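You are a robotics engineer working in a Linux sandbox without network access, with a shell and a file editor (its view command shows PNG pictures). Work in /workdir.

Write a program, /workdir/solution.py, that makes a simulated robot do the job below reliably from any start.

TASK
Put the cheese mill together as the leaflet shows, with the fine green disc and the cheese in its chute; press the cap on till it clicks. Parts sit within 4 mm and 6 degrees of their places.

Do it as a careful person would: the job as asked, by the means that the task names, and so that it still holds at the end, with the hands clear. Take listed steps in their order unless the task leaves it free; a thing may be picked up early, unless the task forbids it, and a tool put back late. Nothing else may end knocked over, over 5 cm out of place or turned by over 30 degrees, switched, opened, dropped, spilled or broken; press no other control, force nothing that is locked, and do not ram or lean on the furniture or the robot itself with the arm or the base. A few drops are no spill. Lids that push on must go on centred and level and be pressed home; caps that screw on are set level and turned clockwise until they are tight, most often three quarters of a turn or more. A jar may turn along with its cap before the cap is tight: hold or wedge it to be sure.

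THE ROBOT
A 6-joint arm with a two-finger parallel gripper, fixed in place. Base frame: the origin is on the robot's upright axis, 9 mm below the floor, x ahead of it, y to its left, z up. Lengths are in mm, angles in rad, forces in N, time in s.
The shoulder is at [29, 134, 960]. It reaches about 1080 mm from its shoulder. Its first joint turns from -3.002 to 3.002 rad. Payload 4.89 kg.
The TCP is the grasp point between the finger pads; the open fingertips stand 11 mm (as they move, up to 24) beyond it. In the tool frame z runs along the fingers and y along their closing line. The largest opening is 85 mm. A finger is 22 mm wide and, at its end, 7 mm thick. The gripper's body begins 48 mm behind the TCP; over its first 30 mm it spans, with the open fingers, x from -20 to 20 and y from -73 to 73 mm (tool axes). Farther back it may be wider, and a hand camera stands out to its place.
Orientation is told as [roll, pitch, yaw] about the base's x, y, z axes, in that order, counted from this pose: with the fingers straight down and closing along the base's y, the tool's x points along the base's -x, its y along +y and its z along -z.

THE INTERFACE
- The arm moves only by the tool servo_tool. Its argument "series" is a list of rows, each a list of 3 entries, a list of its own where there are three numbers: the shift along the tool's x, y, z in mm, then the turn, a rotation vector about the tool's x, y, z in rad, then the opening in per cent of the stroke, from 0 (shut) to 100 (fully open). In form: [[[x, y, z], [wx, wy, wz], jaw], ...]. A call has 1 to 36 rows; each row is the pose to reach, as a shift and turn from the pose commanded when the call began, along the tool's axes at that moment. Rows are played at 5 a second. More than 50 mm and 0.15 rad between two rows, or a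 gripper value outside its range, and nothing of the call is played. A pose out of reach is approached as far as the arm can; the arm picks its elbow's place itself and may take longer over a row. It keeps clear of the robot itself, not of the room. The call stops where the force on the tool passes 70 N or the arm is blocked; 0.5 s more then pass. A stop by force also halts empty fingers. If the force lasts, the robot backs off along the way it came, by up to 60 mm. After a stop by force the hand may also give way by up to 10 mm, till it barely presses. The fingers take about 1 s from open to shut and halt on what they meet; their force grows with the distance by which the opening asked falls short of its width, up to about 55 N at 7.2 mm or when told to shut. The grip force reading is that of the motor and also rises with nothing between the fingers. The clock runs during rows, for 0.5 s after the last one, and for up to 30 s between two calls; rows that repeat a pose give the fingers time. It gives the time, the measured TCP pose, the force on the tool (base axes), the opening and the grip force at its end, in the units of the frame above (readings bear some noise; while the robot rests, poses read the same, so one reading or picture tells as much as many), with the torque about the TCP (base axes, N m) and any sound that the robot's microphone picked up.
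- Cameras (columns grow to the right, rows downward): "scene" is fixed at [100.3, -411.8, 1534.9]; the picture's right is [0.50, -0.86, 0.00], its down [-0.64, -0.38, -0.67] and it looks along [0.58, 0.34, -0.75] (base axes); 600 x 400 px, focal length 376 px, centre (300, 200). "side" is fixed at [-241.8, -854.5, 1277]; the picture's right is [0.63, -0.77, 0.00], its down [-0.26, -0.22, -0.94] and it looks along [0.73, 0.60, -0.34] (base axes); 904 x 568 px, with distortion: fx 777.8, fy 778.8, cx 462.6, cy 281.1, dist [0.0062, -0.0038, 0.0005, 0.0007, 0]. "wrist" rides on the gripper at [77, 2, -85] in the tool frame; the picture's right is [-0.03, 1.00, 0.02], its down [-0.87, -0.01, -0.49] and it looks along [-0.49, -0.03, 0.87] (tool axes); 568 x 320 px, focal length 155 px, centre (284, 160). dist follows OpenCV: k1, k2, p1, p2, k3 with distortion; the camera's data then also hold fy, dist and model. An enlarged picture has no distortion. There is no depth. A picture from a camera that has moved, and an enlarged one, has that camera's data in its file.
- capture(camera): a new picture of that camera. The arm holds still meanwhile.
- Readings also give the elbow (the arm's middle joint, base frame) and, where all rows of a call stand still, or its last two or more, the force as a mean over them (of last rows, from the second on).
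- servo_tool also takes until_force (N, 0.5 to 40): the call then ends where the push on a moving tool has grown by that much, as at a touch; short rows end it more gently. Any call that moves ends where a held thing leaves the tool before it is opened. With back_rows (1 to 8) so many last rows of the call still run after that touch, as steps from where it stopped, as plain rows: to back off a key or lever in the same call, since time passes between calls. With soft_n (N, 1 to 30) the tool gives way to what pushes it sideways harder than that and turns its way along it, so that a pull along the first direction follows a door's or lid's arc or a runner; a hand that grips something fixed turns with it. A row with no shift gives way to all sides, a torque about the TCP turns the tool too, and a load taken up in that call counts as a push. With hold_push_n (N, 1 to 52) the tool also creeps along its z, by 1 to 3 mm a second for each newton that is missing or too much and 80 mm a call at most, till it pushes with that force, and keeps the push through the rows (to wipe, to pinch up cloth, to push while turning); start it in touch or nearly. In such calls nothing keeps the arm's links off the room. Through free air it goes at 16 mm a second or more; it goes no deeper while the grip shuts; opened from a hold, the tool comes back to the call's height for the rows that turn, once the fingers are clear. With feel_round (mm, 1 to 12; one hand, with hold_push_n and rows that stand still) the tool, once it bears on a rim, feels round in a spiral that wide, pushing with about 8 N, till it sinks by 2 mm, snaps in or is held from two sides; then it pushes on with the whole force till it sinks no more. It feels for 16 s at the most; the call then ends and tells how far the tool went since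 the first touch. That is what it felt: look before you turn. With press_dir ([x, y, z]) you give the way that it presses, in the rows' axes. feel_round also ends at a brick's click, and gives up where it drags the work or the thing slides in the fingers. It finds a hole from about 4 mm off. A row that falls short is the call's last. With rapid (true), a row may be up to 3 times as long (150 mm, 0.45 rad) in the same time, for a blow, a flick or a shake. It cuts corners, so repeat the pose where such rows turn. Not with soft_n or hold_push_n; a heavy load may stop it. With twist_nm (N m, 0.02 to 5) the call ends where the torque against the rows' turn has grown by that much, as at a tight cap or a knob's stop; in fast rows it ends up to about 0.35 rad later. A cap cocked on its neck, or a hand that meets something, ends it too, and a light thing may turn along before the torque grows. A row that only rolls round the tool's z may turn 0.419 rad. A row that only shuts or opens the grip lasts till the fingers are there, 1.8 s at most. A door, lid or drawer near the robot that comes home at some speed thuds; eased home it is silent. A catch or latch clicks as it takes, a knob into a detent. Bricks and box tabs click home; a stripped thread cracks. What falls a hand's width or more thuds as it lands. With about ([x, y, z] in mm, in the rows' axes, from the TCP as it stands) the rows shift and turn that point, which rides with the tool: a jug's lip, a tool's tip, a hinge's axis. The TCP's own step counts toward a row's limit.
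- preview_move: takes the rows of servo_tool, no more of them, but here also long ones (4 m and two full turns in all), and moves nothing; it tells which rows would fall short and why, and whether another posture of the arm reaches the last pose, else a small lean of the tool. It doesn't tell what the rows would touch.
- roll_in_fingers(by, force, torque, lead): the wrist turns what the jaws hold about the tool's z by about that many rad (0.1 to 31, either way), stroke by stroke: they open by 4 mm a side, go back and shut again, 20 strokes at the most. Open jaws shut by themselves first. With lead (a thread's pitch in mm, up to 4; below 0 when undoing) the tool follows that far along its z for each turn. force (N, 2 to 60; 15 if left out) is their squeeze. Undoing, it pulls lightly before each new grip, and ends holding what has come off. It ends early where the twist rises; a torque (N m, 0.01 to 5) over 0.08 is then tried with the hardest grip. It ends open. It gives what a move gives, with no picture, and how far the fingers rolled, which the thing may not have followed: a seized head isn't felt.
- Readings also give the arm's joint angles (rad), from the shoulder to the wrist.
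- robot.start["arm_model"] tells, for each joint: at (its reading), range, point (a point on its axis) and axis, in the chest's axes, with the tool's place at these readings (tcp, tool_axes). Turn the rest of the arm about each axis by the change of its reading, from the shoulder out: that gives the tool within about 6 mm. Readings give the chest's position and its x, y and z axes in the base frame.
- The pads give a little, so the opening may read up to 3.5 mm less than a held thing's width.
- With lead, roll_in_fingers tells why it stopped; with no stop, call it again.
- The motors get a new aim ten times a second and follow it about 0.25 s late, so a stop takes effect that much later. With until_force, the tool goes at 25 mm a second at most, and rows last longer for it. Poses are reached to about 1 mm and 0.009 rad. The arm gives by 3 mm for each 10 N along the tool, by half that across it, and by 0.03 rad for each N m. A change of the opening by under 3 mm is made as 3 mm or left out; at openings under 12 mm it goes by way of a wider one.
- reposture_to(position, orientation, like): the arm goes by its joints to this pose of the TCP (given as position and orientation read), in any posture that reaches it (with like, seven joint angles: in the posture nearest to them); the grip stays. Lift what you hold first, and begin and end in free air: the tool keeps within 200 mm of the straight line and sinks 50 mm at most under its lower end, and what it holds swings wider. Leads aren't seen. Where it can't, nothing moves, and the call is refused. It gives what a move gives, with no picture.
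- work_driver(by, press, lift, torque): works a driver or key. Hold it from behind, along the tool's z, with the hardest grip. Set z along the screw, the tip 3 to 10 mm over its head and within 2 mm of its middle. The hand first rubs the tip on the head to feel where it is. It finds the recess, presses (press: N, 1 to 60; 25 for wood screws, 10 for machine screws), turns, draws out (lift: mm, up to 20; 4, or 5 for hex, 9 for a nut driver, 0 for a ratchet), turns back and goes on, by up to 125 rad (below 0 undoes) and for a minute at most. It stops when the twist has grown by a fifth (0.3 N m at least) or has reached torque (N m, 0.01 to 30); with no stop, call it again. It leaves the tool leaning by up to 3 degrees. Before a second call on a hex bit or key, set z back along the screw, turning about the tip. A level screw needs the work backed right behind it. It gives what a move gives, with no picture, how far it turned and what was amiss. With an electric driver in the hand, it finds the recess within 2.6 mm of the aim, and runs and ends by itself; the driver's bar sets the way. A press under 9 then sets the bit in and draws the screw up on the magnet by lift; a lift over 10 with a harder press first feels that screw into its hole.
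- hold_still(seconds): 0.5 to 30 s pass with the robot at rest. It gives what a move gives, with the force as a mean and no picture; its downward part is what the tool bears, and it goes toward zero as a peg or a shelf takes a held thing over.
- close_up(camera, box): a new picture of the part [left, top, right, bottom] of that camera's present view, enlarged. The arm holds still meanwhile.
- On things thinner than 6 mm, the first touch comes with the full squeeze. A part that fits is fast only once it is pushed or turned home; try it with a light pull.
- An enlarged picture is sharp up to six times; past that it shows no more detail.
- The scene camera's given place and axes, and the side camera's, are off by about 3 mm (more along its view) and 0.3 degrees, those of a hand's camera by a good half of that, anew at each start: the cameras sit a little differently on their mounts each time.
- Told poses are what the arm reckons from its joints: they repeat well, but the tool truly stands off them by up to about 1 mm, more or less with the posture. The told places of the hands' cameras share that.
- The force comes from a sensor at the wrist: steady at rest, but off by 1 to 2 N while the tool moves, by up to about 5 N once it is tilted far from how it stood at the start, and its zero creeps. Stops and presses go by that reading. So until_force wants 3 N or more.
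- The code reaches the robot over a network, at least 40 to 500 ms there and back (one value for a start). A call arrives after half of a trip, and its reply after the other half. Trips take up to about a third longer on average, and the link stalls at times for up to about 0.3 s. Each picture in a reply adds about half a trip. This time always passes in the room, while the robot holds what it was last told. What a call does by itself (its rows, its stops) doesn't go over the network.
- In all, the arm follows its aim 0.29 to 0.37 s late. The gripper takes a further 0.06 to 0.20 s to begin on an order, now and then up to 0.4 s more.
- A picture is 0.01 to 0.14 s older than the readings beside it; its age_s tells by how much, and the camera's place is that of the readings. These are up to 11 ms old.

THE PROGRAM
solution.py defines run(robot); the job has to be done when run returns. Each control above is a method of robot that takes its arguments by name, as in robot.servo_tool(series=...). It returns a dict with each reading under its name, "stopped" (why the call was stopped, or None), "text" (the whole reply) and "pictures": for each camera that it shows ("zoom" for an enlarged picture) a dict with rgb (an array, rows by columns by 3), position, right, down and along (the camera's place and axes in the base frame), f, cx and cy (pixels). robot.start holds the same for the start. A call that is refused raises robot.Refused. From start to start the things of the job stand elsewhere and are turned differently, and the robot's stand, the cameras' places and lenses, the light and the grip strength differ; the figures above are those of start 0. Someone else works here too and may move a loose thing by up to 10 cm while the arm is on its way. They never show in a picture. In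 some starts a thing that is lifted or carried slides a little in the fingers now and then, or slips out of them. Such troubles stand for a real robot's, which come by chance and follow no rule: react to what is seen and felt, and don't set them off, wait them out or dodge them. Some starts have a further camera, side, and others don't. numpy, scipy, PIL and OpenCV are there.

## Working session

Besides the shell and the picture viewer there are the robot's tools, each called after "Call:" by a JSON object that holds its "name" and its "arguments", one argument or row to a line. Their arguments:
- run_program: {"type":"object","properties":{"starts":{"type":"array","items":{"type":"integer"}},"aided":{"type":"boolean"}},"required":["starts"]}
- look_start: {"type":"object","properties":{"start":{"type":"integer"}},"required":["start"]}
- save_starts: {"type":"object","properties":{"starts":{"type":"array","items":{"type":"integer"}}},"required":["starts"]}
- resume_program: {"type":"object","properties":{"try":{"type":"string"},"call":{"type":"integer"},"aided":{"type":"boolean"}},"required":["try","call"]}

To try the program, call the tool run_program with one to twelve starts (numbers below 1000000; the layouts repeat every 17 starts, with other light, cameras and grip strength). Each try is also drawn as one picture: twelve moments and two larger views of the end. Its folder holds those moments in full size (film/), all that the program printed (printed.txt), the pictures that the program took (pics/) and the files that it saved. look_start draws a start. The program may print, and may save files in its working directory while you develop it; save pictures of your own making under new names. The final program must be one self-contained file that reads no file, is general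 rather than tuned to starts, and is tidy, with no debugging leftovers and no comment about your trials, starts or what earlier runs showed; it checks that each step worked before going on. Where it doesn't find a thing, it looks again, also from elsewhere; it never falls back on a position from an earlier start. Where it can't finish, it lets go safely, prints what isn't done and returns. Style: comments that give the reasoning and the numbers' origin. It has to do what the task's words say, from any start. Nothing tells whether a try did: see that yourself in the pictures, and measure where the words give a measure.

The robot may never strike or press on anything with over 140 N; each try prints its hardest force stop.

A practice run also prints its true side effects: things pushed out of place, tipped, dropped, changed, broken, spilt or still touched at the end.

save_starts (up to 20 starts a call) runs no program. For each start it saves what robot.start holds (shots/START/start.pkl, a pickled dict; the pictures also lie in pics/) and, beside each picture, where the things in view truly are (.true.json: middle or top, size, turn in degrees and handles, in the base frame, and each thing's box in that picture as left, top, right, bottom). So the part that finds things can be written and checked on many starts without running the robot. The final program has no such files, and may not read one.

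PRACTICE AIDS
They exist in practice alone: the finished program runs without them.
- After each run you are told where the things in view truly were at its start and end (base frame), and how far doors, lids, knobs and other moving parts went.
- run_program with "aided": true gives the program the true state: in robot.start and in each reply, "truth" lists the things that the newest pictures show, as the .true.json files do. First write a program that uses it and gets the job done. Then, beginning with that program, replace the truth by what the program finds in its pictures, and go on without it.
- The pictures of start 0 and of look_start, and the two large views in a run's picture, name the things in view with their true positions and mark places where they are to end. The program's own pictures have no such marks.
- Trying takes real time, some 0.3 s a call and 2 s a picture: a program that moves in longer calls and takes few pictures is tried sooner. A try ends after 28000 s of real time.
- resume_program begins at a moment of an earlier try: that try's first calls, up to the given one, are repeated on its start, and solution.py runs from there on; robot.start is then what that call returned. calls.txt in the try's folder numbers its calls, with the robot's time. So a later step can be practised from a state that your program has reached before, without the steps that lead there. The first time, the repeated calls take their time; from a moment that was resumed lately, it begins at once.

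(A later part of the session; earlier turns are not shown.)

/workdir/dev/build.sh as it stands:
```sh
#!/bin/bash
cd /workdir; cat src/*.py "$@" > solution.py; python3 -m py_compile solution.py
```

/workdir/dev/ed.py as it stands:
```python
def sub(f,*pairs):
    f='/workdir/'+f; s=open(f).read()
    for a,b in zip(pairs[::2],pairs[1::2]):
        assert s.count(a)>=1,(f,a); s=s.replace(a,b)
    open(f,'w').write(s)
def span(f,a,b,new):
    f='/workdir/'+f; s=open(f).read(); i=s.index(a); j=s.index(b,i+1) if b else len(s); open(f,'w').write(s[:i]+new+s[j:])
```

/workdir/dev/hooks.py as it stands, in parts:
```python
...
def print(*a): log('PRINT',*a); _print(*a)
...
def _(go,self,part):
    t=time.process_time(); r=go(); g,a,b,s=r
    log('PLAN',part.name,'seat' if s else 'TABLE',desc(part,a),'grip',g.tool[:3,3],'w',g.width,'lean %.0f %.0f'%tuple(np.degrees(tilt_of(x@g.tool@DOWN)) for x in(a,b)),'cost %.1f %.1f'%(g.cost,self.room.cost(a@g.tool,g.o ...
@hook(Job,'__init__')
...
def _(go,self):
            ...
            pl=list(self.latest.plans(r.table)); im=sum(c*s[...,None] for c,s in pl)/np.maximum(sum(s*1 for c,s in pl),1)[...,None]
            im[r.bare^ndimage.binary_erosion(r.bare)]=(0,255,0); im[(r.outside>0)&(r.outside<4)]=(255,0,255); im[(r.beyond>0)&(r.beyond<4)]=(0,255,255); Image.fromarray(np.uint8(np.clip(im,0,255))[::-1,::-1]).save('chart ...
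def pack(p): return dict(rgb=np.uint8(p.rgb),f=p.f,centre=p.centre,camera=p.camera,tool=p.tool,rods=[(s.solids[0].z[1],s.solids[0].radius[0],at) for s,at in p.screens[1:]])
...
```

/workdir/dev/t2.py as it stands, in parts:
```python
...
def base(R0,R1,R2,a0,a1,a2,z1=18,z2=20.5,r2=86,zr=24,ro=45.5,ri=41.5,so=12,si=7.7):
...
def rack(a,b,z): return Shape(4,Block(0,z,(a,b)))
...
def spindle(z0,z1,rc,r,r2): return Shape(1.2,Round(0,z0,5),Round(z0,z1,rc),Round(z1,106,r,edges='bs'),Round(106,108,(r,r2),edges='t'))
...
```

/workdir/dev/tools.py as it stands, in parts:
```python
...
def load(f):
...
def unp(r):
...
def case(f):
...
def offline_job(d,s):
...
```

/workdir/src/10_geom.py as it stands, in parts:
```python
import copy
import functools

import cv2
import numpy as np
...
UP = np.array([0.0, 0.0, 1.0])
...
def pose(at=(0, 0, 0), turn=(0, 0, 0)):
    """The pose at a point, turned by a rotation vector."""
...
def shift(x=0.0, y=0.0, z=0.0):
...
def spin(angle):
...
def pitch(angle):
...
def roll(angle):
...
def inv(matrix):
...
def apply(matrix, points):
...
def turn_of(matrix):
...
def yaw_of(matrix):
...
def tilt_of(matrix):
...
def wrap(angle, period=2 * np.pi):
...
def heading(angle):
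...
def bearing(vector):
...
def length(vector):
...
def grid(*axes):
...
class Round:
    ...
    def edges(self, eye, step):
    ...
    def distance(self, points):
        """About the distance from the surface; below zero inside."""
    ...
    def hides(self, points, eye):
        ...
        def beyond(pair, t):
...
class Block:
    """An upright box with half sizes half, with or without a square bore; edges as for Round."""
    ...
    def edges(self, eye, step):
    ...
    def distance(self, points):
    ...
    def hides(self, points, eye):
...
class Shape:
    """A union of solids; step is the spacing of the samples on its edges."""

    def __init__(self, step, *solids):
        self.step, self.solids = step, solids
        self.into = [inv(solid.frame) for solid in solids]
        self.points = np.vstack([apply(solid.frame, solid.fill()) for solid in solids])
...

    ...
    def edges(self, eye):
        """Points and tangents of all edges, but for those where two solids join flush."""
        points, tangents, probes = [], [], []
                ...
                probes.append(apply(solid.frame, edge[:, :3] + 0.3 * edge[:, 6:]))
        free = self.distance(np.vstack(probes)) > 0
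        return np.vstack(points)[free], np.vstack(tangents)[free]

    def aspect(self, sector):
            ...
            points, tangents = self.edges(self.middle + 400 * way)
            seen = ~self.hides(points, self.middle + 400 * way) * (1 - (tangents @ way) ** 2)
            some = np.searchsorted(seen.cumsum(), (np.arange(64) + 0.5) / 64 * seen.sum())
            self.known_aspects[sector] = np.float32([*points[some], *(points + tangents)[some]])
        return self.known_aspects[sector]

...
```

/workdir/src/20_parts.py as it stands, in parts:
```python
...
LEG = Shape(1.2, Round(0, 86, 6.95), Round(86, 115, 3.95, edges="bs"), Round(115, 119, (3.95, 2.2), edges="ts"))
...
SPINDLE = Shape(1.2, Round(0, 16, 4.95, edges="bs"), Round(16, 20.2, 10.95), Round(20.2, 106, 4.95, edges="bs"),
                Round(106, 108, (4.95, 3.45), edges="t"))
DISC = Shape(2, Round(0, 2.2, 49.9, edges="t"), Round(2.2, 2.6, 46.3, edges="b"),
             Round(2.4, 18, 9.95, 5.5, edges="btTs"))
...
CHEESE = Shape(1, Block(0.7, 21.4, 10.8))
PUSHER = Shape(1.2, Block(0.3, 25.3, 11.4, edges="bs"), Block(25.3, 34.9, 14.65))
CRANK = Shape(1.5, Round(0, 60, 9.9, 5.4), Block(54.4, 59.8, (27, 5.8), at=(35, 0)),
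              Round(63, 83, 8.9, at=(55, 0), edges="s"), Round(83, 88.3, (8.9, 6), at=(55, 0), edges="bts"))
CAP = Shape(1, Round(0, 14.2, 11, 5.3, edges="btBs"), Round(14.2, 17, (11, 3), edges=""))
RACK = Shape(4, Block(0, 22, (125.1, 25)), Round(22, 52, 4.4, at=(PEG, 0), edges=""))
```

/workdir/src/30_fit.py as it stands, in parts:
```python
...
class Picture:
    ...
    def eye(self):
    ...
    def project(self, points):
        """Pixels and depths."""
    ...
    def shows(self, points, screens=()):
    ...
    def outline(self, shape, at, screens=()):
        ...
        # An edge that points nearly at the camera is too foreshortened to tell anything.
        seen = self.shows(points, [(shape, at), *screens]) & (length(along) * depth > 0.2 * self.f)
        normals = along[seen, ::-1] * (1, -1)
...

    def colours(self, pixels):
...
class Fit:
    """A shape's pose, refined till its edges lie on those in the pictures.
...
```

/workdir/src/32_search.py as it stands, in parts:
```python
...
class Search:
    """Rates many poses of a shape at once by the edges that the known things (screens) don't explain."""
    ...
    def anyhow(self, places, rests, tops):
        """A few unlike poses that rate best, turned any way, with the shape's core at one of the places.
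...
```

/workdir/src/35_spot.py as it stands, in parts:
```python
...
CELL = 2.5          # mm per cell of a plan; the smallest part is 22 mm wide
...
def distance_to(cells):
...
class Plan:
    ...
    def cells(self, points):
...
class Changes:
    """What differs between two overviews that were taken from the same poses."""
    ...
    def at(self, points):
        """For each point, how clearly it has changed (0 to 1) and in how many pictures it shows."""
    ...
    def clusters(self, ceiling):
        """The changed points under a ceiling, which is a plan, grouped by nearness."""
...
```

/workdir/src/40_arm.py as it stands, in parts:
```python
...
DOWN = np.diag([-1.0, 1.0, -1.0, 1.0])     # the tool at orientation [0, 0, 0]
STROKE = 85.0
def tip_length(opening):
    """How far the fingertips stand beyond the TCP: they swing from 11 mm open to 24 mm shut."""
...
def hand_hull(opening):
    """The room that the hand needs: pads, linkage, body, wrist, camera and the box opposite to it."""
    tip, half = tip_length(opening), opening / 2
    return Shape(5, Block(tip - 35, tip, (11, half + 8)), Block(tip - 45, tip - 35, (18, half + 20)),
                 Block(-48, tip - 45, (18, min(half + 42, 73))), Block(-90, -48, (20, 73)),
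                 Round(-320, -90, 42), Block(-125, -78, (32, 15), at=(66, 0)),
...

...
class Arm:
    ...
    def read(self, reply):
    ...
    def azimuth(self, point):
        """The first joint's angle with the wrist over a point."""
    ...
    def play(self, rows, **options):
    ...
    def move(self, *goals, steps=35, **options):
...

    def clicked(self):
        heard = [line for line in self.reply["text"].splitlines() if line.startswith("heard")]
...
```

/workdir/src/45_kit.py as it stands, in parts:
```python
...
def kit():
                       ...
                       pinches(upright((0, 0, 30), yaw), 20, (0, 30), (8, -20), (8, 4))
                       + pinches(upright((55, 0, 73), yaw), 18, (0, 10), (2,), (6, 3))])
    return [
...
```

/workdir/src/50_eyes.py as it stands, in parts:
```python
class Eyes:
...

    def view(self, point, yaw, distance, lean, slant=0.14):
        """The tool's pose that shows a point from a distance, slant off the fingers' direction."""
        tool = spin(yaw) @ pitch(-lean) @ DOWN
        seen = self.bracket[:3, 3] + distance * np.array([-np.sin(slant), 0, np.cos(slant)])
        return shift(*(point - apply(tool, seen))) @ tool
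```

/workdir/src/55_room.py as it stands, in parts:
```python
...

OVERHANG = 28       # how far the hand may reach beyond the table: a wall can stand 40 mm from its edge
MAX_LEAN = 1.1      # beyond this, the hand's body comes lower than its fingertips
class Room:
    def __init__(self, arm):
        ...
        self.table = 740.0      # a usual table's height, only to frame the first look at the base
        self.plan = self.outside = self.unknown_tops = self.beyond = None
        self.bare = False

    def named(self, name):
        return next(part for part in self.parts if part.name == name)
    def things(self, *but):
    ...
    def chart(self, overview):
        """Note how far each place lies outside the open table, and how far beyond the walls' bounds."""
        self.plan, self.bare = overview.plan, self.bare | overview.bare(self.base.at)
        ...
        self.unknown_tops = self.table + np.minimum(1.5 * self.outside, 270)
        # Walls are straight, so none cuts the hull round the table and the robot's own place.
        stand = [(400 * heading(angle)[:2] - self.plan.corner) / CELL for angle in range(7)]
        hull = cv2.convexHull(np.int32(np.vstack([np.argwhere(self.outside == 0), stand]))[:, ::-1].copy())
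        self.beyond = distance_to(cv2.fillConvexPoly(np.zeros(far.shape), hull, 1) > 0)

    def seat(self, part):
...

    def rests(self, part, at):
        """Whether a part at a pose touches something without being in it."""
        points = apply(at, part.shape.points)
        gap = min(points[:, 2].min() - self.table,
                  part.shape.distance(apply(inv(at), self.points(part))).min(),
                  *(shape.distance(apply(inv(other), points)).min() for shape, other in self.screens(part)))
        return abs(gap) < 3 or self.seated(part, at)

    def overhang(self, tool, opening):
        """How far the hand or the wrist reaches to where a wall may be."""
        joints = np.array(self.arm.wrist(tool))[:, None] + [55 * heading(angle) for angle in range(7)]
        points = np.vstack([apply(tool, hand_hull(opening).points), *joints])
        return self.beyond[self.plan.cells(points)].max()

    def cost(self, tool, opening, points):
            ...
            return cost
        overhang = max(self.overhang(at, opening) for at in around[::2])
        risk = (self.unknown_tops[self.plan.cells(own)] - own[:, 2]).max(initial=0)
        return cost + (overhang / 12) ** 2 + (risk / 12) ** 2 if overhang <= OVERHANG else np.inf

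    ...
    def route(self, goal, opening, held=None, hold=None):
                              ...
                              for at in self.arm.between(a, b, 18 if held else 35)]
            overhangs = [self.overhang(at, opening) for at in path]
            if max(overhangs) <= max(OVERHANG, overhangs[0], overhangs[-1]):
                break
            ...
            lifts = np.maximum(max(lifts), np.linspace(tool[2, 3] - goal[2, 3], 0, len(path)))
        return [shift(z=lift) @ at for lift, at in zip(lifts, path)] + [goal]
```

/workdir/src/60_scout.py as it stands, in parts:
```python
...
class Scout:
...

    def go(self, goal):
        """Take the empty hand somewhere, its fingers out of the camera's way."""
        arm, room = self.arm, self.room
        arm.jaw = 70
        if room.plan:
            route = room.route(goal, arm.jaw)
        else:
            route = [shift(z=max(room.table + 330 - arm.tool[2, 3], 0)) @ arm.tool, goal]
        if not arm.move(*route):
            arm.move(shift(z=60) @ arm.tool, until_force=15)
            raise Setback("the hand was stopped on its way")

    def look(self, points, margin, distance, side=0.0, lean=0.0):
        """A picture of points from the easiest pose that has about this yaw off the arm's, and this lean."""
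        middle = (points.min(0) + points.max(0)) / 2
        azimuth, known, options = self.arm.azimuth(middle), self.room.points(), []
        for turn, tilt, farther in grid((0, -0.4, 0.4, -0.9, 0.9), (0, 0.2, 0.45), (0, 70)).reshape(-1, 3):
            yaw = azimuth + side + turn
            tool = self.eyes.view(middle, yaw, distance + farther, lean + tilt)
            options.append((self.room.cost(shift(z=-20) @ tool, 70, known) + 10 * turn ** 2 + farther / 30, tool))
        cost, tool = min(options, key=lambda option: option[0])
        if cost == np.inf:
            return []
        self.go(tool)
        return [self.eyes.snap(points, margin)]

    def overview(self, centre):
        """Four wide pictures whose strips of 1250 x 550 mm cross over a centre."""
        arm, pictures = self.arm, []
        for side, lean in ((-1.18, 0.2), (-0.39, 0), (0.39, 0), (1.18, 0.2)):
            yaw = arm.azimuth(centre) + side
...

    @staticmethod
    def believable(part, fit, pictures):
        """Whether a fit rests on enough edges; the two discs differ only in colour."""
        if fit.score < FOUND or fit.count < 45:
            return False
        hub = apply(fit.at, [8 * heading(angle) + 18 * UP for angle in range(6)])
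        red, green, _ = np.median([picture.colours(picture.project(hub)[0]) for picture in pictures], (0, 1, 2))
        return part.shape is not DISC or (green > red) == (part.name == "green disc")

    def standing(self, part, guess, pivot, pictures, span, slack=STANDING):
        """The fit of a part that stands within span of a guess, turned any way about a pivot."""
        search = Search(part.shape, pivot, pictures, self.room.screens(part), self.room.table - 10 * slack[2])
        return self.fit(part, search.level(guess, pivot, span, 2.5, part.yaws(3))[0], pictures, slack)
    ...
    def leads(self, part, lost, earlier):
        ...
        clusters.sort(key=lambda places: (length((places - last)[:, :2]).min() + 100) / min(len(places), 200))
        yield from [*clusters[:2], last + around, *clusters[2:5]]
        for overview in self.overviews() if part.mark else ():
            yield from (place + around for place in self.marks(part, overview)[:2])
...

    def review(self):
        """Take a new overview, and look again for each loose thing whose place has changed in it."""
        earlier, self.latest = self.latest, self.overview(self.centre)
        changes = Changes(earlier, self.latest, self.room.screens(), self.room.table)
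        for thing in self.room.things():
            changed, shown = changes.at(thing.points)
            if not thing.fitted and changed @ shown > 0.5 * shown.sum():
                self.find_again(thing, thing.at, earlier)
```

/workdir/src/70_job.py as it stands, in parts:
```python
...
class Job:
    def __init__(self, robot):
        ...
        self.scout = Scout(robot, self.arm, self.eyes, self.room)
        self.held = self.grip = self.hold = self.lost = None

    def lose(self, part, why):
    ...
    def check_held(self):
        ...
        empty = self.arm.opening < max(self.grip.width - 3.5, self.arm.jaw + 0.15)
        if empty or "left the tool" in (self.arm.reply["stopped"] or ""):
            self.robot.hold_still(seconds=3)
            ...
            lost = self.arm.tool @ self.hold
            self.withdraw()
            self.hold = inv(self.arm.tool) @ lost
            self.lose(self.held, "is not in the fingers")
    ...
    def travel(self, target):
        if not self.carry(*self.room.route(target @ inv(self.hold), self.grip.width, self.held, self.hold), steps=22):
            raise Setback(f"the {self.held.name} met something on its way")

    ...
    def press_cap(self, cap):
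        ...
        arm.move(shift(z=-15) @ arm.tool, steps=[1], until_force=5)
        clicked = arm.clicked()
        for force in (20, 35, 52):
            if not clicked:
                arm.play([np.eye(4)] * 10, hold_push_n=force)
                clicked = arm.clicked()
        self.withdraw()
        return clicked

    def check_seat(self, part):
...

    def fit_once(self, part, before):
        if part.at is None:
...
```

View /workdir/pics/t.png

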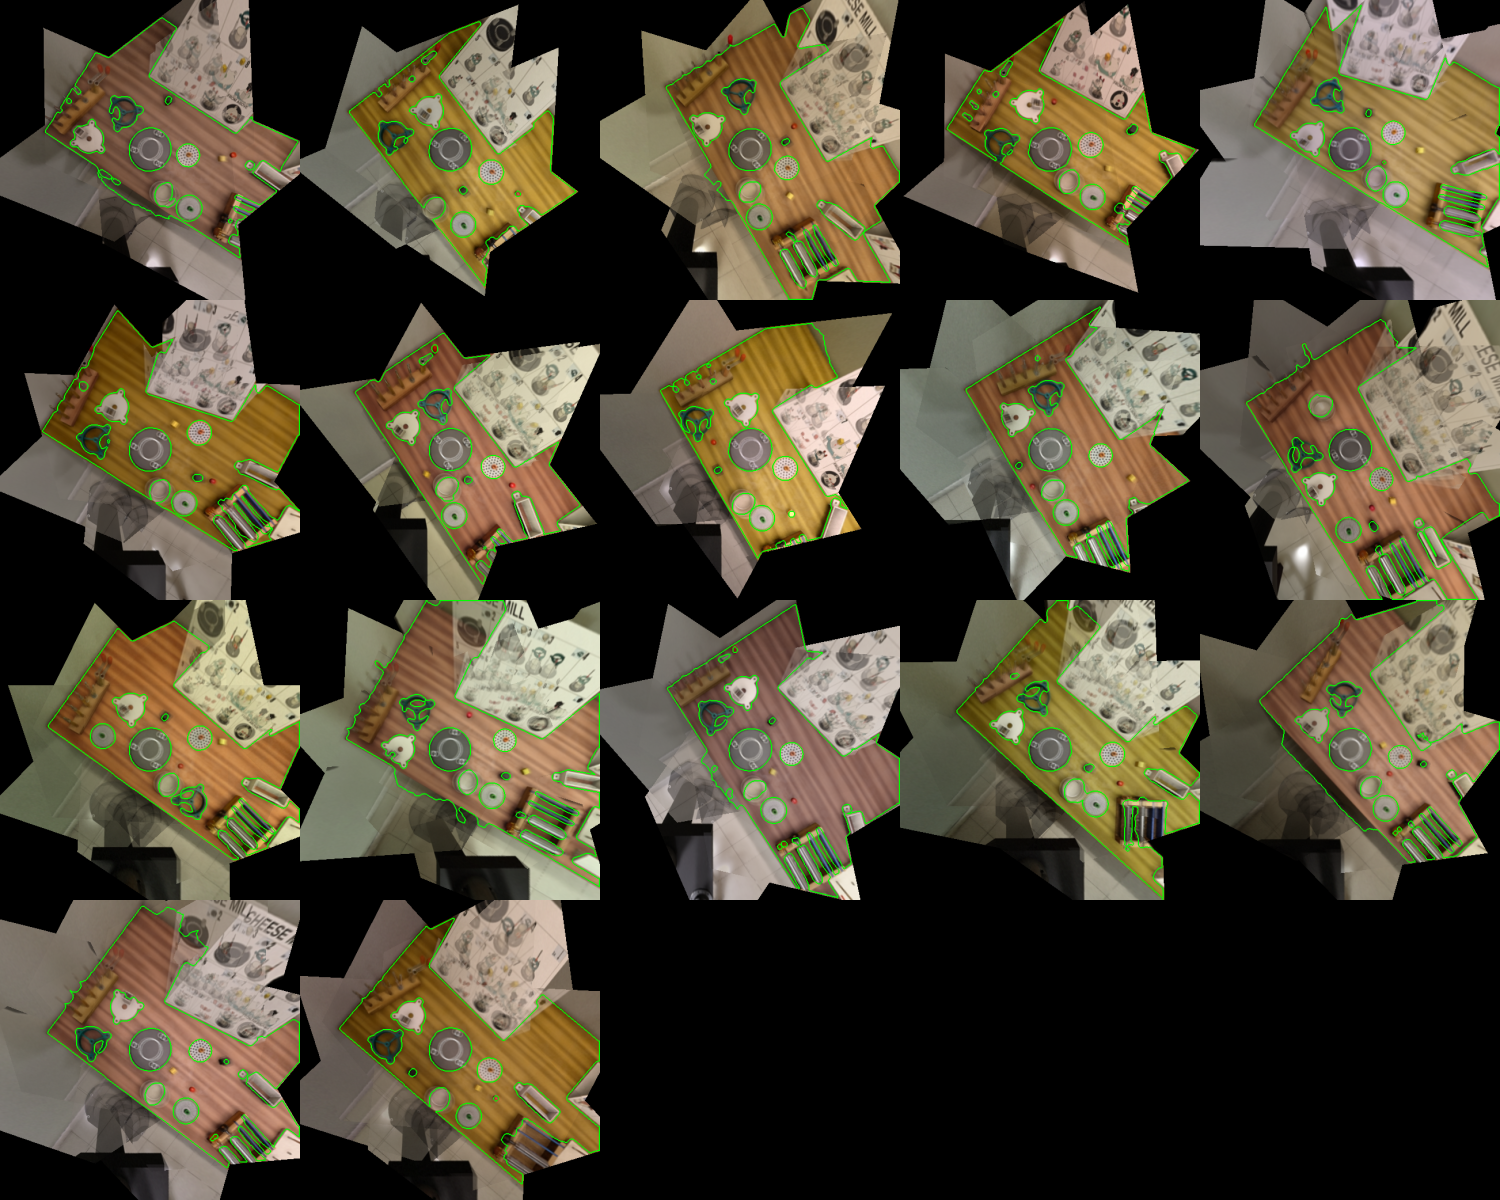

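```bash
cd /workdir
python3 - <<'E'
exec(open('/workdir/dev/ed.py').read())
sub('src/55_room.py',
"OVERHANG = 28       # how far the hand may reach beyond the table: a wall can stand 40 mm from its edge",
"OVERHANG = 14       # how far the hand may reach beyond the table: a wall can stand 20 mm from its edge",
"""        # Walls are straight, so none cuts the hull round the table and the robot's own place.
        stand = [(400 * heading(angle)[:2] - self.plan.corner) / CELL for angle in range(7)]
        hull = cv2.convexHull(np.int32(np.vstack([np.argwhere(self.outside == 0), stand]))[:, ::-1].copy())
        self.beyond = distance_to(cv2.fillConvexPoly(np.zeros(far.shape), hull, 1) > 0)
""",
"""        # Walls are straight, so none cuts the hull round the table and the robot's own place. Tall things
        # put spikes on the table's outline, which go when it is shrunk by 40 mm and grown again.
        inner = np.argwhere(distance_to(~ndimage.binary_fill_holes(self.bare)) > 40)
        stand = [(400 * heading(angle)[:2] - self.plan.corner) / CELL for angle in range(7)]
        corners = cv2.convexHull(np.int32(np.vstack([inner, stand]))[:, ::-1].copy())
        hull = cv2.fillConvexPoly(np.zeros(far.shape), corners, 1) > 0
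        self.beyond = distance_to(hull) - 40
""",
"""        return cost + (overhang / 12) ** 2 + (risk / 12) ** 2 if overhang <= OVERHANG else np.inf""",
"""        return cost + (max(overhang + 20, 0) / 12) ** 2 + (risk / 12) ** 2 if overhang <= OVERHANG else np.inf""")
sub('src/40_arm.py',
"""    tip, half = tip_length(opening), opening / 2
    return Shape(5, Block(tip - 35, tip, (11, half + 8)), Block(tip - 45, tip - 35, (18, half + 20)),
                 Block(-48, tip - 45, (18, min(half + 42, 73))), Block(-90, -48, (20, 73)),""",
"""    tip, half, body = tip_length(opening), opening / 2, 66 + 7 * (opening / STROKE) ** 2
    return Shape(5, Block(tip - 35, tip, (11, half + 8)), Block(tip - 45, tip - 35, (18, half + 20)),
                 Block(-48, tip - 45, (18, min(half + 42, body))), Block(-90, -48, (20, body)),""")
E
cat > dev/t_chart.py <<'E'
exec(open('/workdir/dev/tools.py').read())
for s in range(17):
  for d in [d for d in sorted(glob.glob(f'/workdir/runs/*_start{s}')) if os.path.exists(d+'/survey.pkl')][-2:]:
    try: j=offline_job(d,s)
    except Exception as e: print(s,'no',e); continue
    r=j.room
    if r.rack.at is None or any(p.at is None for p in r.parts): continue
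    n=r.rack.at[:3,1]*np.sign(r.rack.at[:3,1]@(r.rack.at-r.base.at)[:3,3])
    out=[]
    for p in r.parts[1:]:
        if p.shape in(LEG,SPINDLE,CRANK):
            try:
                g,a,b,seat=j.plan(p); out.append('%s w%d lean %.0f/%.0f over %.0f%s'%(p.name[:3],g.width,*[np.degrees(tilt_of(x@g.tool@DOWN)) for x in(a,b)],r.overhang(a@g.tool,g.opening),'' if seat and (p.shape is not CRANK or abs(wrap(yaw_of(b)-yaw_of(r.base.at)))<.1) else ' DETOUR'))
            except GiveUp: out.append(p.name+' NONE')
        p.at=r.seat(p); p.fitted=True
    print(s,'edge',*['%.0f'%(150-r.beyond[r.plan.cells(apply(r.rack.at,(x,0,0))+n*150)]) for x in(-100,44,100)],'|',' | '.join(out[:1]+out[-2:]))
E
python3 dev/t_chart.py
```

```text
0 edge 69 100 114 | leg w14 lean 0/0 over -9 | spi w10 lean 0/0 over -31 | cra w20 lean 4/0 over -40
1 edge 87 74 68 | leg w14 lean 0/0 over -19 | spi w10 lean 0/0 over -16 | cra w20 lean 3/0 over -0
2 edge 93 75 63 | leg w14 lean 1/0 over -22 | spi w10 lean 0/0 over -18 | cra w20 lean 8/11 over 7
3 edge 118 114 109 | leg w14 lean 0/0 over -40 | spi w10 lean 0/0 over -40 | cra w20 lean 3/0 over -25
4 edge 86 97 102 | leg w14 lean 0/0 over -16 | spi w10 lean 0/0 over -33 | cra w20 lean 4/0 over -35
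5 edge 82 69 64 | leg w14 lean 0/0 over -15 | spi w10 lean 0/0 over -12 | cra w20 lean 3/0 over 4
6 edge 123 117 115 | leg w14 lean 0/0 over -40 | spi w10 lean 0/0 over -40 | cra w20 lean 3/0 over -40
7 edge 93 96 97 | leg w14 lean 0/0 over -22 | spi w10 lean 0/0 over -28 | cra w20 lean 3/0 over -31
8 edge 96 119 130 | leg w14 lean 0/0 over -25 | spi w10 lean 0/0 over -40 | cra w20 lean 3/0 over -40
8 edge 96 121 130 | leg w14 lean 0/0 over -26 | spi w10 lean 0/0 over -40 | cra w20 lean 3/0 over -40
9 edge 112 84 72 | leg w14 lean 0/0 over -40 | spi w10 lean 0/0 over -24 | cra w20 lean 3/0 over 3
10 edge 118 105 98 | leg w14 lean 0/0 over -40 | spi w10 lean 0/0 over -38 | cra w20 lean 3/0 over -29
11 edge 93 92 90 | leg w14 lean 0/0 over -25 | spi w10 lean 0/0 over -31 | cra w20 lean 4/0 over -22
12 edge 86 89 89 | leg w14 lean 0/0 over -15 | spi w10 lean 0/0 over -21 | cra w20 lean 4/0 over -22
13 edge 61 102 117 | leg w14 lean 11/11 over -15 | spi w10 lean 0/0 over -27 | cra w20 lean 3/0 over -40
14 edge 148 109 95 | leg w14 lean 0/0 over -40 | spi w10 lean 0/0 over -36 | cra w20 lean 3/0 over -19
15 edge 89 91 90 | leg w14 lean 0/0 over -20 | spi w10 lean 0/0 over -24 | cra w20 lean 3/0 over -22
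16 edge 67 115 132 | leg w14 lean 11/11 over -11 | spi w10 lean 0/0 over -40 | cra w20 lean 3/0 over -40
```

```bash
cd /workdir
python3 - <<'E'
exec(open('/workdir/dev/ed.py').read())
sub('src/55_room.py',
"OVERHANG = 14       # how far the hand may reach beyond the table: a wall can stand 20 mm from its edge",
"WALL_GAP = 8        # a wall can stand right at the table's edge, which is charted to about 5 mm",
"self.unknown_tops = self.beyond = None","self.unknown_tops = self.inside = None",
"        self.bare = False\n","        self.bare = False\n        self.bumps = []         # poses in which the tool met something unforeseen\n",
"and how far beyond the walls' bounds","and how far inside the walls' bounds",
"(400 * heading","(360 * heading",
"self.beyond = distance_to(hull) - 40","self.inside = 40 - distance_to(hull)",
'''    def overhang(self, tool, opening):
        """How far the hand or the wrist reaches to where a wall may be."""''',
'''    def leeway(self, tool, opening):
        """How far the hand and the wrist keep from where a wall may be, up to 40 mm."""''',
"return self.beyond[self.plan.cells(points)].max()","return self.inside[self.plan.cells(points)].min()",
"""        overhang = max(self.overhang(at, opening) for at in around[::2])
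""","""        for miss in (inv(bump) @ tool for bump in self.bumps):
            cost += 15 * np.exp(-(length(miss[:3, 3]) / 80) ** 2 - (length(turn_of(miss)) / 0.5) ** 2)
        leeway = min(self.leeway(at, opening) for at in around[::2])
""",
"return cost + (max(overhang + 20, 0) / 12) ** 2 + (risk / 12) ** 2 if overhang <= OVERHANG else np.inf",
"return cost + ((40 - leeway) / 16) ** 2 + (risk / 12) ** 2 if leeway >= WALL_GAP else np.inf",
"""            overhangs = [self.overhang(at, opening) for at in path]
            if max(overhangs) <= max(OVERHANG, overhangs[0], overhangs[-1]):""",
"""            leeways = [self.leeway(at, opening) for at in path]
            if min(leeways) >= min(2 * WALL_GAP, leeways[0] - CELL, leeways[-1] - CELL):""",
"""        return [shift(z=lift) @ at for lift, at in zip(lifts, path)] + [goal]
""","""        return [shift(z=lift) @ at for lift, at in zip(lifts, path)] + [goal]

    def follow(self, route, opening, step):
        \"\"\"Go along a route, feeling the way where a wall may be near; false if something stopped the tool.\"\"\"
        for near, poses in itertools.groupby(route, lambda at: self.leeway(at, opening) < 3 * WALL_GAP):
            if not self.arm.move(*poses, steps=step, **({"until_force": 8} if near else {})):
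                self.bumps.append(self.arm.tool)
                return False
        return True
""",
"""        return abs(gap) < 3 or self.seated(part, at)
""","""        # The rack's shape has no holes for the legs and the spindle.
        racked = self.rack.at is not None and RACK.distance(apply(inv(self.rack.at), at[None, :3, 3]))[0] < 0
        return abs(gap) < 3 or self.seated(part, at) or (racked and not part.mark and tilt_of(at) < 0.2)
""")
sub('src/10_geom.py',"import functools\n","import functools\nimport itertools\n")
sub('dev/hooks.py',"(r.beyond>0)&(r.beyond<4)","abs(r.inside)<2")
sub('dev/t_chart.py',"over %.0f","lee %.0f","r.overhang","r.leeway","150-r.beyond","150+r.inside","p.name[:3],g.width","p.name[:3]+str(g.tool[:3,3].round()),g.width")
E
python3 dev/t_chart.py
```

```text
0 edge 69 100 114 | leg[ 0.  0. 85.] w14 lean 0/0 lee 9 | spi[ 0.  0. 84.] w10 lean 0/0 lee 38 | cra[ 0.  0. 72.] w20 lean 4/0 lee 40
1 edge 87 74 68 | leg[ 4. -0. 75.] w14 lean 11/11 lee 36 | spi[ 5. -0. 84.] w10 lean 11/11 lee 36 | cra[55. -7. 91.] w18 lean 23/23 lee 40
2 edge 93 75 63 | leg[ 0.  0. 75.] w14 lean 1/0 lee 22 | spi[-5.  0. 84.] w10 lean 12/11 lee 35 | cra[55. -7. 91.] w18 lean 23/23 lee 32
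3 edge 118 114 109 | leg[ 0.  0. 75.] w14 lean 0/0 lee 40 | spi[ 0.  0. 84.] w10 lean 0/0 lee 40 | cra[ 0.  0. 72.] w20 lean 3/0 lee 25
4 edge 86 97 102 | leg[ 4. -0. 75.] w14 lean 11/11 lee 28 | spi[ 0.  0. 84.] w10 lean 0/0 lee 40 | cra[ 0.  0. 72.] w20 lean 4/0 lee 35
5 edge 82 69 64 | leg[ 4. -0. 75.] w14 lean 11/11 lee 34 | spi[ 5. -0. 84.] w10 lean 12/11 lee 34 | cra[55. -3. 93.] w18 lean 12/11 lee 24
6 edge 123 117 115 | leg[ 0.  0. 75.] w14 lean 0/0 lee 40 | spi[ 0.  0. 84.] w10 lean 0/0 lee 40 | cra[ 0.  0. 72.] w20 lean 3/0 lee 40
7 edge 93 96 97 | leg[ 0.  0. 85.] w14 lean 0/0 lee 26 | spi[ 0.  0. 84.] w10 lean 0/0 lee 38 | cra[ 0.  0. 72.] w20 lean 3/0 lee 31
8 edge 96 119 130 | leg[ 0.  0. 85.] w14 lean 0/0 lee 29 | spi[ 0.  0. 84.] w10 lean 0/0 lee 40 | cra[ 0.  0. 72.] w20 lean 3/0 lee 40
8 edge 96 121 130 | leg[ 0.  0. 85.] w14 lean 0/0 lee 30 | spi[ 0.  0. 84.] w10 lean 0/0 lee 40 | cra[ 0.  0. 72.] w20 lean 3/0 lee 40
9 edge 112 84 72 | leg[ 0.  0. 75.] w14 lean 0/0 lee 40 | spi[ 5. -0. 84.] w10 lean 11/11 lee 40 | cra[55. -3. 93.] w18 lean 12/11 lee 18
10 edge 118 105 98 | leg[ 0.  0. 75.] w14 lean 0/0 lee 40 | spi[ 0.  0. 84.] w10 lean 0/0 lee 40 | cra[ 0.  0. 72.] w20 lean 3/0 lee 29
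11 edge 93 92 90 | leg[ 0.  0. 85.] w14 lean 0/0 lee 32 | spi[ 0.  0. 84.] w10 lean 0/0 lee 34 | cra[ 0.  0. 72.] w20 lean 4/0 lee 22
12 edge 86 89 89 | leg[ 5. -0. 81.] w14 lean 11/11 lee 27 | spi[ 0.  0. 84.] w10 lean 0/0 lee 33 | cra[ 0.  0. 72.] w20 lean 4/0 lee 22
13 edge 61 102 117 | leg[10. -0. 79.] w14 lean 23/22 lee 27 | spi[ 0.  0. 84.] w10 lean 0/0 lee 38 | cra[ 0.  0. 72.] w20 lean 3/0 lee 40
14 edge 148 109 95 | leg[ 0.  0. 75.] w14 lean 0/0 lee 40 | spi[ 0.  0. 84.] w10 lean 0/0 lee 40 | cra[ 0.  0. 72.] w20 lean 3/0 lee 19
15 edge 89 91 90 | leg[ 4. -0. 75.] w14 lean 11/11 lee 36 | spi[ 0.  0. 84.] w10 lean 0/0 lee 34 | cra[ 0.  0. 72.] w20 lean 3/0 lee 22
16 edge 67 115 132 | leg[-9.  0. 77.] w14 lean 23/23 lee 28 | spi[ 0.  0. 84.] w10 lean 0/0 lee 40 | cra[ 0.  0. 72.] w20 lean 3/0 lee 40
```

```bash
cd /workdir; python3 mont.py pics/t.png 2 568 runs/013_start10/v078* runs/013_start10/v079* runs/013_start10/v085* runs/013_start12/v035*; grep -hE "fit (standing|pick|check_seat)" runs/01[0-3]_*/log.txt | awk '{n=($5=="green"||$5=="coarse")?$5" "$4" "$7:$5" "$4" "$6; print n}' | python3 -c "
import sys,collections,numpy as np
d=collections.defaultdict(list)
for l in sys.stdin:
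    a,b,c=l.split(); d[a,b].append(float(c))
for k in sorted(d): print(*k,len(d[k]),*sorted(d[k])[:6],'med',np.median(d[k]).round(2))
"
```

```text
base standing 22 0.29 0.31 0.92 0.93 0.93 0.93 med 0.94
cap check_seat 8 0.84 0.86 0.87 0.89 0.89 0.89 med 0.89
cap pick 8 0.83 0.84 0.85 0.86 0.86 0.88 med 0.86
cap standing 20 0.76 0.82 0.83 0.83 0.85 0.86 med 0.9
cheese check_seat 9 0.66 0.67 0.72 0.74 0.77 0.81 med 0.77
cheese pick 26 0.76 0.76 0.76 0.79 0.79 0.8 med 0.84
cheese standing 20 0.56 0.69 0.74 0.79 0.79 0.8 med 0.85
coarse standing 20 0.91 0.91 0.91 0.91 0.92 0.92 med 0.93
crank check_seat 5 0.36 0.81 0.82 0.82 0.83 med 0.82
crank pick 14 0.78 0.78 0.8 0.81 0.81 0.83 med 0.84
crank standing 33 0.37 0.4 0.41 0.41 0.42 0.43 med 0.78
cup check_seat 14 0.74 0.78 0.79 0.79 0.81 0.81 med 0.82
cup pick 38 0.8 0.82 0.83 0.83 0.84 0.84 med 0.87
cup standing 22 0.37 0.73 0.76 0.77 0.78 0.78 med 0.81
green check_seat 10 0.92 0.92 0.92 0.94 0.94 0.94 med 0.94
green pick 31 0.2 0.2 0.87 0.88 0.89 0.9 med 0.92
green standing 21 0.89 0.91 0.91 0.92 0.93 0.93 med 0.94
housing check_seat 14 0.88 0.89 0.9 0.9 0.91 0.91 med 0.91
housing pick 33 0.2 0.76 0.8 0.85 0.86 0.86 med 0.89
housing standing 20 0.87 0.87 0.88 0.88 0.88 0.89 med 0.9
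leg check_seat 46 0.84 0.85 0.86 0.86 0.86 0.86 med 0.88
leg pick 113 0.49 0.69 0.77 0.78 0.79 0.8 med 0.86
lid check_seat 9 0.85 0.85 0.86 0.86 0.87 0.87 med 0.87
lid pick 28 0.76 0.77 0.79 0.79 0.8 0.8 med 0.82
lid standing 20 0.9 0.93 0.93 0.93 0.93 0.94 med 0.94
pusher check_seat 6 0.62 0.67 0.67 0.68 0.7 0.73 med 0.68
pusher pick 17 0.2 0.62 0.63 0.66 0.67 0.71 med 0.73
pusher standing 20 0.64 0.7 0.7 0.71 0.8 0.8 med 0.81
rack standing 20 0.53 0.53 0.74 0.75 0.77 0.79 med 0.85
spindle check_seat 13 0.87 0.88 0.88 0.89 0.89 0.89 med 0.89
spindle pick 36 0.8 0.8 0.81 0.82 0.84 0.85 med 0.88
```

View /workdir/pics/t.png

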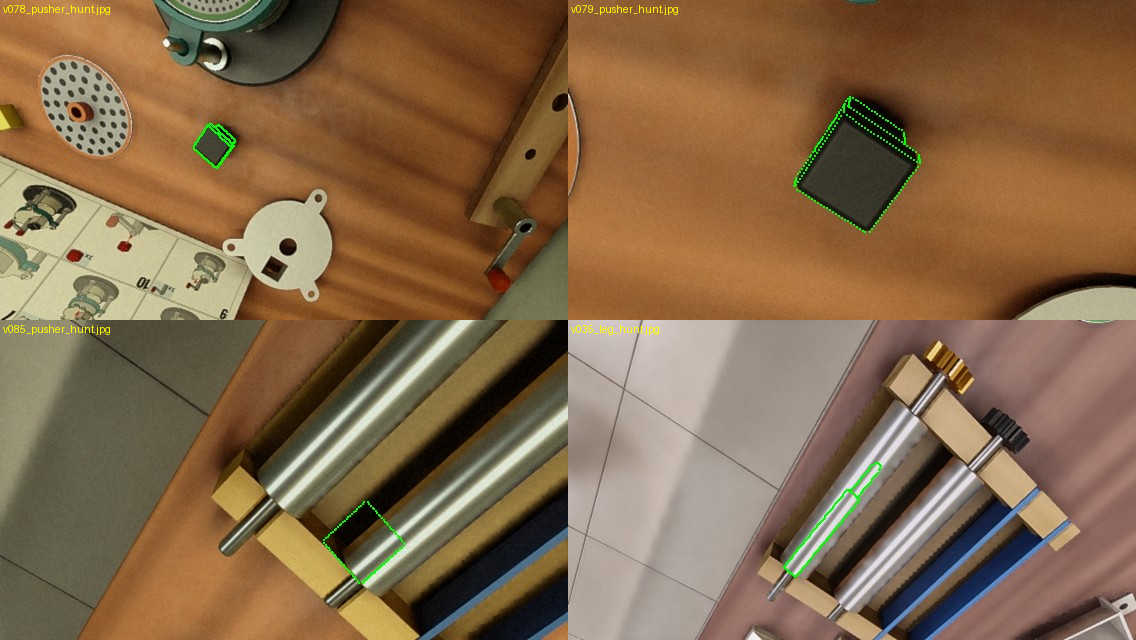

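```bash
cd /workdir; python3 - <<'E'
exec(open('/workdir/dev/ed.py').read())
sub('src/10_geom.py',
'''    """A union of solids; step is the spacing of the samples on its edges."""

    def __init__(self, step, *solids):
        self.step, self.solids = step, solids
''','''    """A union of solids; step is the spacing of the samples on its edges."""

    def __init__(self, step, *solids, black=False):
        self.step, self.solids, self.black = step, solids, black
''',
'''        """Points and tangents of all edges, but for those where two solids join flush."""''',
'''        """Points and tangents of the edges that show: none where solids join flush, or black lies on black."""''',
'''        free = self.distance(np.vstack(probes)) > 0
        return np.vstack(points)[free], np.vstack(tangents)[free]
''','''        points = np.vstack(points)
        seen = (self.distance(np.vstack(probes)) > 0) & ~self.hides(points + self.black * (points - eye), eye)
        return points[seen], np.vstack(tangents)[seen]
''',
'''            seen = ~self.hides(points, self.middle + 400 * way) * (1 - (tangents @ way) ** 2)
            some = np.searchsorted(seen.cumsum(), (np.arange(64) + 0.5) / 64 * seen.sum())
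''','''            across = 1 - (tangents @ way) ** 2
            some = np.searchsorted(across.cumsum(), (np.arange(64) + 0.5) / 64 * across.sum())
''')
sub('src/20_parts.py','Block(25.3, 34.9, 14.65))','Block(25.3, 34.9, 14.65), black=True)')
sub('src/30_fit.py','self.shows(points, [(shape, at), *screens])','self.shows(points, screens)')
sub('src/45_kit.py','18, (0, 10), (2,), (6, 3))','18, (0, 10), (2,), (10, 6, 3))')
sub('src/50_eyes.py','''    def view(self, point, yaw, distance, lean, slant=0.14):
        """The tool's pose that shows a point from a distance, slant off the fingers' direction."""
        tool = spin(yaw) @ pitch(-lean) @ DOWN
        seen = self.bracket[:3, 3] + distance * np.array([-np.sin(slant), 0, np.cos(slant)])
''','''    def view(self, point, yaw, distance, lean, squint=0.0):
        """The tool's pose that shows a point from a distance, clear of the fingers and squint to one side."""
        tool = spin(yaw) @ pitch(-lean) @ DOWN
        seen = self.bracket[:3, 3] + apply(roll(squint) @ pitch(-0.14), distance * UP)
''')
span('src/55_room.py','    def rests(','    def leeway(','''    def rests(self, part, at):
        """Whether a part at a pose touches something without being in it."""
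        points, rack = apply(at, part.shape.points), self.rack
        # The rack's shape has no holes, so it is left out for a rod that stands in it.
        racked = (part.shape in (LEG, SPINDLE) and tilt_of(at) < 0.2 and rack.at is not None
                  and RACK.distance(apply(inv(rack.at), points)).min() < -3)
        but = (part, rack) if racked else (part,)
        gap = min(points[:, 2].min() - self.table,
                  part.shape.distance(apply(inv(at), self.points(*but))).min(),
                  *(shape.distance(apply(inv(other), points)).min() for shape, other in self.screens(*but)))
        return -3 < gap < (9 if racked else 3) or self.seated(part, at)

''')
sub('src/55_room.py','((40 - leeway) / 16) ** 2','(min(leeway - 28, 0) / 10) ** 2')
span('src/60_scout.py','    def go(','    def overview(','''    def go(self, goal):
        """Take the empty hand somewhere, its fingers out of the camera's way."""
        arm, room = self.arm, self.room
        arm.jaw = 70
        if room.plan:
            arrived = room.follow(room.route(goal, arm.jaw), arm.jaw, 35)
        else:
            arrived = arm.move(shift(z=max(room.table + 330 - arm.tool[2, 3], 0)) @ arm.tool, goal)
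        if not arrived:
            raise Setback("the hand was stopped on its way")

    def look(self, points, margin, distance, side=0.0, lean=0.0):
        """A picture of points from the easiest pose that has about this yaw off the arm's, and this lean."""
        middle = (points.min(0) + points.max(0)) / 2
        yaw, known = self.arm.azimuth(middle) + side, self.room.points()
        options = grid((0, -0.4, 0.4, -0.9, 0.9), (0, 70), (0, 0.2, 0.45), (0, -0.4, 0.4)).reshape(-1, 4)
        prices = options ** 2 @ (10, 0.0005, 0, 8)
        least, best = np.inf, None
        for price, (turn, farther, tilt, squint) in zip(np.sort(prices), options[np.argsort(prices)]):
            if price < least:
                tool = self.eyes.view(middle, yaw + turn, distance + farther, lean + tilt, squint)
                cost = price + self.room.cost(shift(z=-20) @ tool, STROKE, known)
                if cost < least:
                    least, best = cost, tool
        if best is None:
            return []
        self.go(best)
        return [self.eyes.snap(points, margin)]

''')
span('src/60_scout.py','    @staticmethod\n    def believable','    def standing(','''    @staticmethod
    def believable(part, fit, pictures):
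        """Whether a fit rests on enough edges, and has the right colour where edges don't tell enough."""
        if fit.score < FOUND or fit.count < 45:
            return False
        hub = apply(fit.at, [8 * heading(angle) + 18 * UP for angle in range(6)])
        red, green, _ = np.median([picture.colours(picture.project(hub)[0]) for picture in pictures], (0, 1, 2))
        if part.shape.black:
            return max(red, green) < 0.5 * np.percentile([picture.rgb for picture in pictures], 90)
        return part.shape is not DISC or (green > red) == (part.name == "green disc")

''')
span('src/60_scout.py','    def review(',None,'''    def review(self):
        """Take a new overview, and look again for each loose thing whose place has changed in it."""
        earlier, self.latest = self.latest, self.overview(self.centre)
        changes = Changes(earlier, self.latest, self.room.screens(), self.room.table)
        for thing in self.room.things():
            changed, shown = changes.at(thing.points)
            if not thing.fitted and changed @ shown > 0.5 * shown.sum():
                # Bare steel also changes with what it mirrors, so the old place is looked at first.
                if self.fit(thing, thing.at, self.look(thing.points, 15, 430), STANDING).score < FOUND:
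                    self.find_again(thing, thing.at, earlier)


''')
sub('src/55_room.py','''            if not self.arm.move(*poses, steps=step, **({"until_force": 8} if near else {})):
                self.bumps.append(self.arm.tool)
                return False
        return True
''','''            if not self.arm.move(*poses, steps=step, **({"until_force": 8} if near else {})):
                if not self.arm.let_slip():
                    self.back_off()
                return False
        return True

    def back_off(self):
        """Note where the hand has met something, and ease off it: up, and in towards the mill."""
        self.bumps.append(self.arm.tool)
        inward = heading(bearing((self.base.at - self.arm.tool)[:3, 3]))
        self.arm.move(shift(*20 * inward + 30 * UP) @ self.arm.tool, steps=5, until_force=15)
''')
sub('src/40_arm.py','''    def clicked(self):''','''    def let_slip(self):
        return "left the tool" in (self.reply["stopped"] or "")

    def clicked(self):''')
sub('src/70_job.py','''"left the tool" in (self.arm.reply["stopped"] or "")''','self.arm.let_slip()',
'''        if not self.carry(*self.room.route(target @ inv(self.hold), self.grip.width, self.held, self.hold), steps=22):
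''','''        route = self.room.route(target @ inv(self.hold), self.grip.width, self.held, self.hold)
        arrived = self.room.follow(route, self.grip.width, 22)
        self.check_held()
        if not arrived:
''',
'''                self.withdraw()
                self.lose(part, "could not be reached''','''                room.bumps.append(arm.tool)
                self.withdraw()
                self.lose(part, "could not be reached''')
E
cat > dev/t_push.py <<'E'
exec(open('/workdir/dev/tools.py').read())
for f in sorted(glob.glob('/workdir/runs/013_start1[03]/case*.pkl')):
    c=pickle.load(open(f,'rb'))
    if c['index']!=10: continue
    c,r,part,T=case(f); s=Scout(None,None,None,r); print(f,T)
    for places,ps in c['hunts'][:12]:
        ps=[unp(p) for p in ps]; se=Search(part.shape,places.mean(0),ps,r.screens(part),r.table)
        g=se.anyhow(places,[*part.rests,roll(np.pi)],lambda x:r.table+150+0*x[:,0])
        fit=max((s.fit(part,q,ps,FREE) for q in g),key=Fit.merit)
        print('  %.2f'%fit.score,fit.count,apply(fit.at,part.shape.middle).round(1),'tilt %.0f'%np.degrees(tilt_of(fit.at)),s.believable(part,fit,ps),r.rests(part,fit.at))
E
python3 dev/t_push.py
```

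```text
/workdir/runs/013_start10/case098.pkl [ 707. -203.  756.]
  0.92 411 [ 706.9 -202.6  756.3] tilt 1 True True
  0.78 407 [ 707.1 -202.7  755.4] tilt 0 True True
  0.57 141 [ 594.8 -185.3  758. ] tilt 103 False False
  0.77 377 [ 706.9 -202.7  755.6] tilt 1 True True
  0.78 406 [ 707.1 -202.6  755.5] tilt 0 True True
  0.43 250 [536.2 -77.4 765.3] tilt 52 False False
  0.53 268 [569.9 -90.3 875.5] tilt 178 False False
  0.54 415 [ 188.9 -503.3  765.1] tilt 16 False False
  0.51 388 [ 207.6 -522.3  768.1] tilt 8 False False
  0.55 391 [ 587.5 -118.8  893.1] tilt 33 False False
  0.54 261 [ 614.5 -124.4  871.1] tilt 156 False False
  0.76 390 [ 707.1 -202.6  755.9] tilt 0 True True
/workdir/runs/013_start10/case152.pkl [ 707. -203.  756.]
  0.61 132 [ 637.4 -160.9  776.5] tilt 95 False False
  0.70 54 [ 591.3 -148.   768.6] tilt 36 False False
  0.57 79 [600.1 -47.2 764.2] tilt 172 False False
  0.67 91 [559.2 -98.1 805.7] tilt 122 False False
  0.78 379 [ 707.1 -202.6  755.1] tilt 1 True True
  0.77 406 [ 707.  -202.5  755.3] tilt 0 True True
  0.45 204 [ 523.7 -146.1  765.7] tilt 66 False False
  0.50 202 [646.1 -87.5 764.9] tilt 16 False False
  0.60 134 [619.3 -85.4 827.3] tilt 151 False True
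  0.56 400 [ 231.5 -549.8  760.8] tilt 5 False False
  0.48 415 [ 302.  -408.   775.7] tilt 169 False False
  0.77 390 [ 707.1 -202.6  755.7] tilt 0 True True
/workdir/runs/013_start13/case157.pkl [ 576. -635.    9.]
  0.64 73 [ 595.3 -148.2  768.2] tilt 155 False False
  0.18 351 [ 502.  -280.9  756. ] tilt 166 False True
  0.49 208 [541.3 -98.6 891.1] tilt 172 False False
  0.62 222 [518.  -77.8 867.1] tilt 161 False False
  0.79 92 [519.8 -81.  863.8] tilt 175 False False
  0.54 412 [ 296.7 -509.3  757.6] tilt 13 False True
  0.52 246 [ 472.6 -134.3  775. ] tilt 174 False False
  0.52 451 [ 639.7 -408.8  765.2] tilt 175 False False
  0.57 453 [ 700.8 -345.4  764.9] tilt 89 False False
  0.57 537 [ 698.  -334.2  761.3] tilt 82 False False
  0.55 519 [ 699.7 -344.6  766.8] tilt 92 False False
  0.54 410 [ 698.9 -341.9  765.1] tilt 22 False False
```

```bash
cd /workdir; python3 - <<'E'
exec(open('/workdir/dev/ed.py').read())
sub('src/70_job.py',
"        self.held = self.grip = self.hold = self.lost = None\n",
"""        self.held = self.grip = self.hold = None    # the part in the fingers, and its pose in the tool's frame
        self.lost = self.before = None              # a lost part's last pose, and an overview from before
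        self.clicked = False
""",
'''        clicked = arm.clicked()
        for force in (20, 35, 52):
            if not clicked:
                arm.play([np.eye(4)] * 10, hold_push_n=force)
                clicked = arm.clicked()
        self.withdraw()
        return clicked
''','''        self.clicked |= arm.clicked()
        for force in (20, 35, 52):
            if not self.clicked:
                arm.play([np.eye(4)] * 10, hold_push_n=force)
                self.clicked = arm.clicked()
        self.withdraw()
        self.check_seat(cap)
        if not self.clicked:
            raise Setback("no click was heard from the cap")
''')
span('src/70_job.py','    def fit_once(',None,'''    def place(self, part):
        """Take a part to its seat; one that lies awkwardly is only put down in a better pose."""
        grip, part.at, target, seating = self.plan(part)
        turn = spin(yaw_of(inv(self.room.seat(part)) @ target))
        self.pick(part, grip)
        self.measure_hold()
        if not seating:
            self.set_down(target)
            self.lose(part, "was put down to be taken anew")
        if not self.insert(part, turn):
            self.put_aside()
            self.lose(part, "would not go on")
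        self.let_go()
        self.check_seat(part)

    def fit(self, part):
        """One try at a step of the leaflet, from whatever state the last try has left."""
        if self.held:
            self.put_aside()
        self.scout.review()
        if part.at is None:
            if not self.scout.find_again(part, self.lost, self.before):
                raise GiveUp(f"the {part.name} was not found again")
            part.fitted = self.room.seated(part, part.at)
        self.before = self.scout.latest
        if not part.fitted:
            self.place(part)
        if part.shape is CAP:
            self.press_cap(part)

    def assemble(self):
        persist(self.scout.survey)
        for part in self.room.parts[1:]:
            persist(self.fit, part)

    def stand_clear(self):
        """Put down what is held, on the table or else straight below, and lift the hand."""
        arm = self.arm
        with contextlib.suppress(Setback):
            if self.held:
                self.put_aside()
        if self.held:
            arm.move(shift(z=self.room.table - arm.tool[2, 3]) @ arm.tool, steps=2, until_force=4)
            self.let_go()
        arm.move(shift(z=max(self.room.table + 400 - arm.tool[2, 3], 0)) @ arm.tool, until_force=10)


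def persist(step, *arguments):
    """Try a step till it works; turning a fallen part over can take four of the tries."""
    for _ in range(10):
        try:
            return step(*arguments)
        except Setback as setback:
            print(f"Setback: {setback}.")
    raise GiveUp("a step has failed ten times")


def run(robot):
    job = Job(robot)
    try:
        job.assemble()
        print("The cheese mill is put together, and its cap has clicked.")
    except (GiveUp, robot.Refused) as reason:
        missing = ", ".join(part.name for part in job.room.parts if not part.fitted) or "nothing"
        print(f"Not finished: {reason}. Not fitted: {missing}. Cap clicked: {'yes' if job.clicked else 'no'}.")
    with contextlib.suppress(robot.Refused):
        job.stand_clear()
''')
sub('src/10_geom.py','import copy\n','import contextlib\nimport copy\n')
sub('src/60_scout.py','''        yield from [*clusters[:2], last + around, *clusters[2:5]]
''','''        # A part that was lost in the air has mostly bounced away.
        clusters.insert(0 if room.rests(part, lost) else 2, last + around)
        yield from clusters[:6]
''')
sub('dev/hooks.py',"'cpu %.0f'%(time.process_time()-t)); return r","'lee %.0f'%self.room.leeway(a@g.tool,g.opening),'cpu %.0f'%(time.process_time()-t)); return r")
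E
dev/build.sh dev/hooks.py
```

```text
(no output)
```

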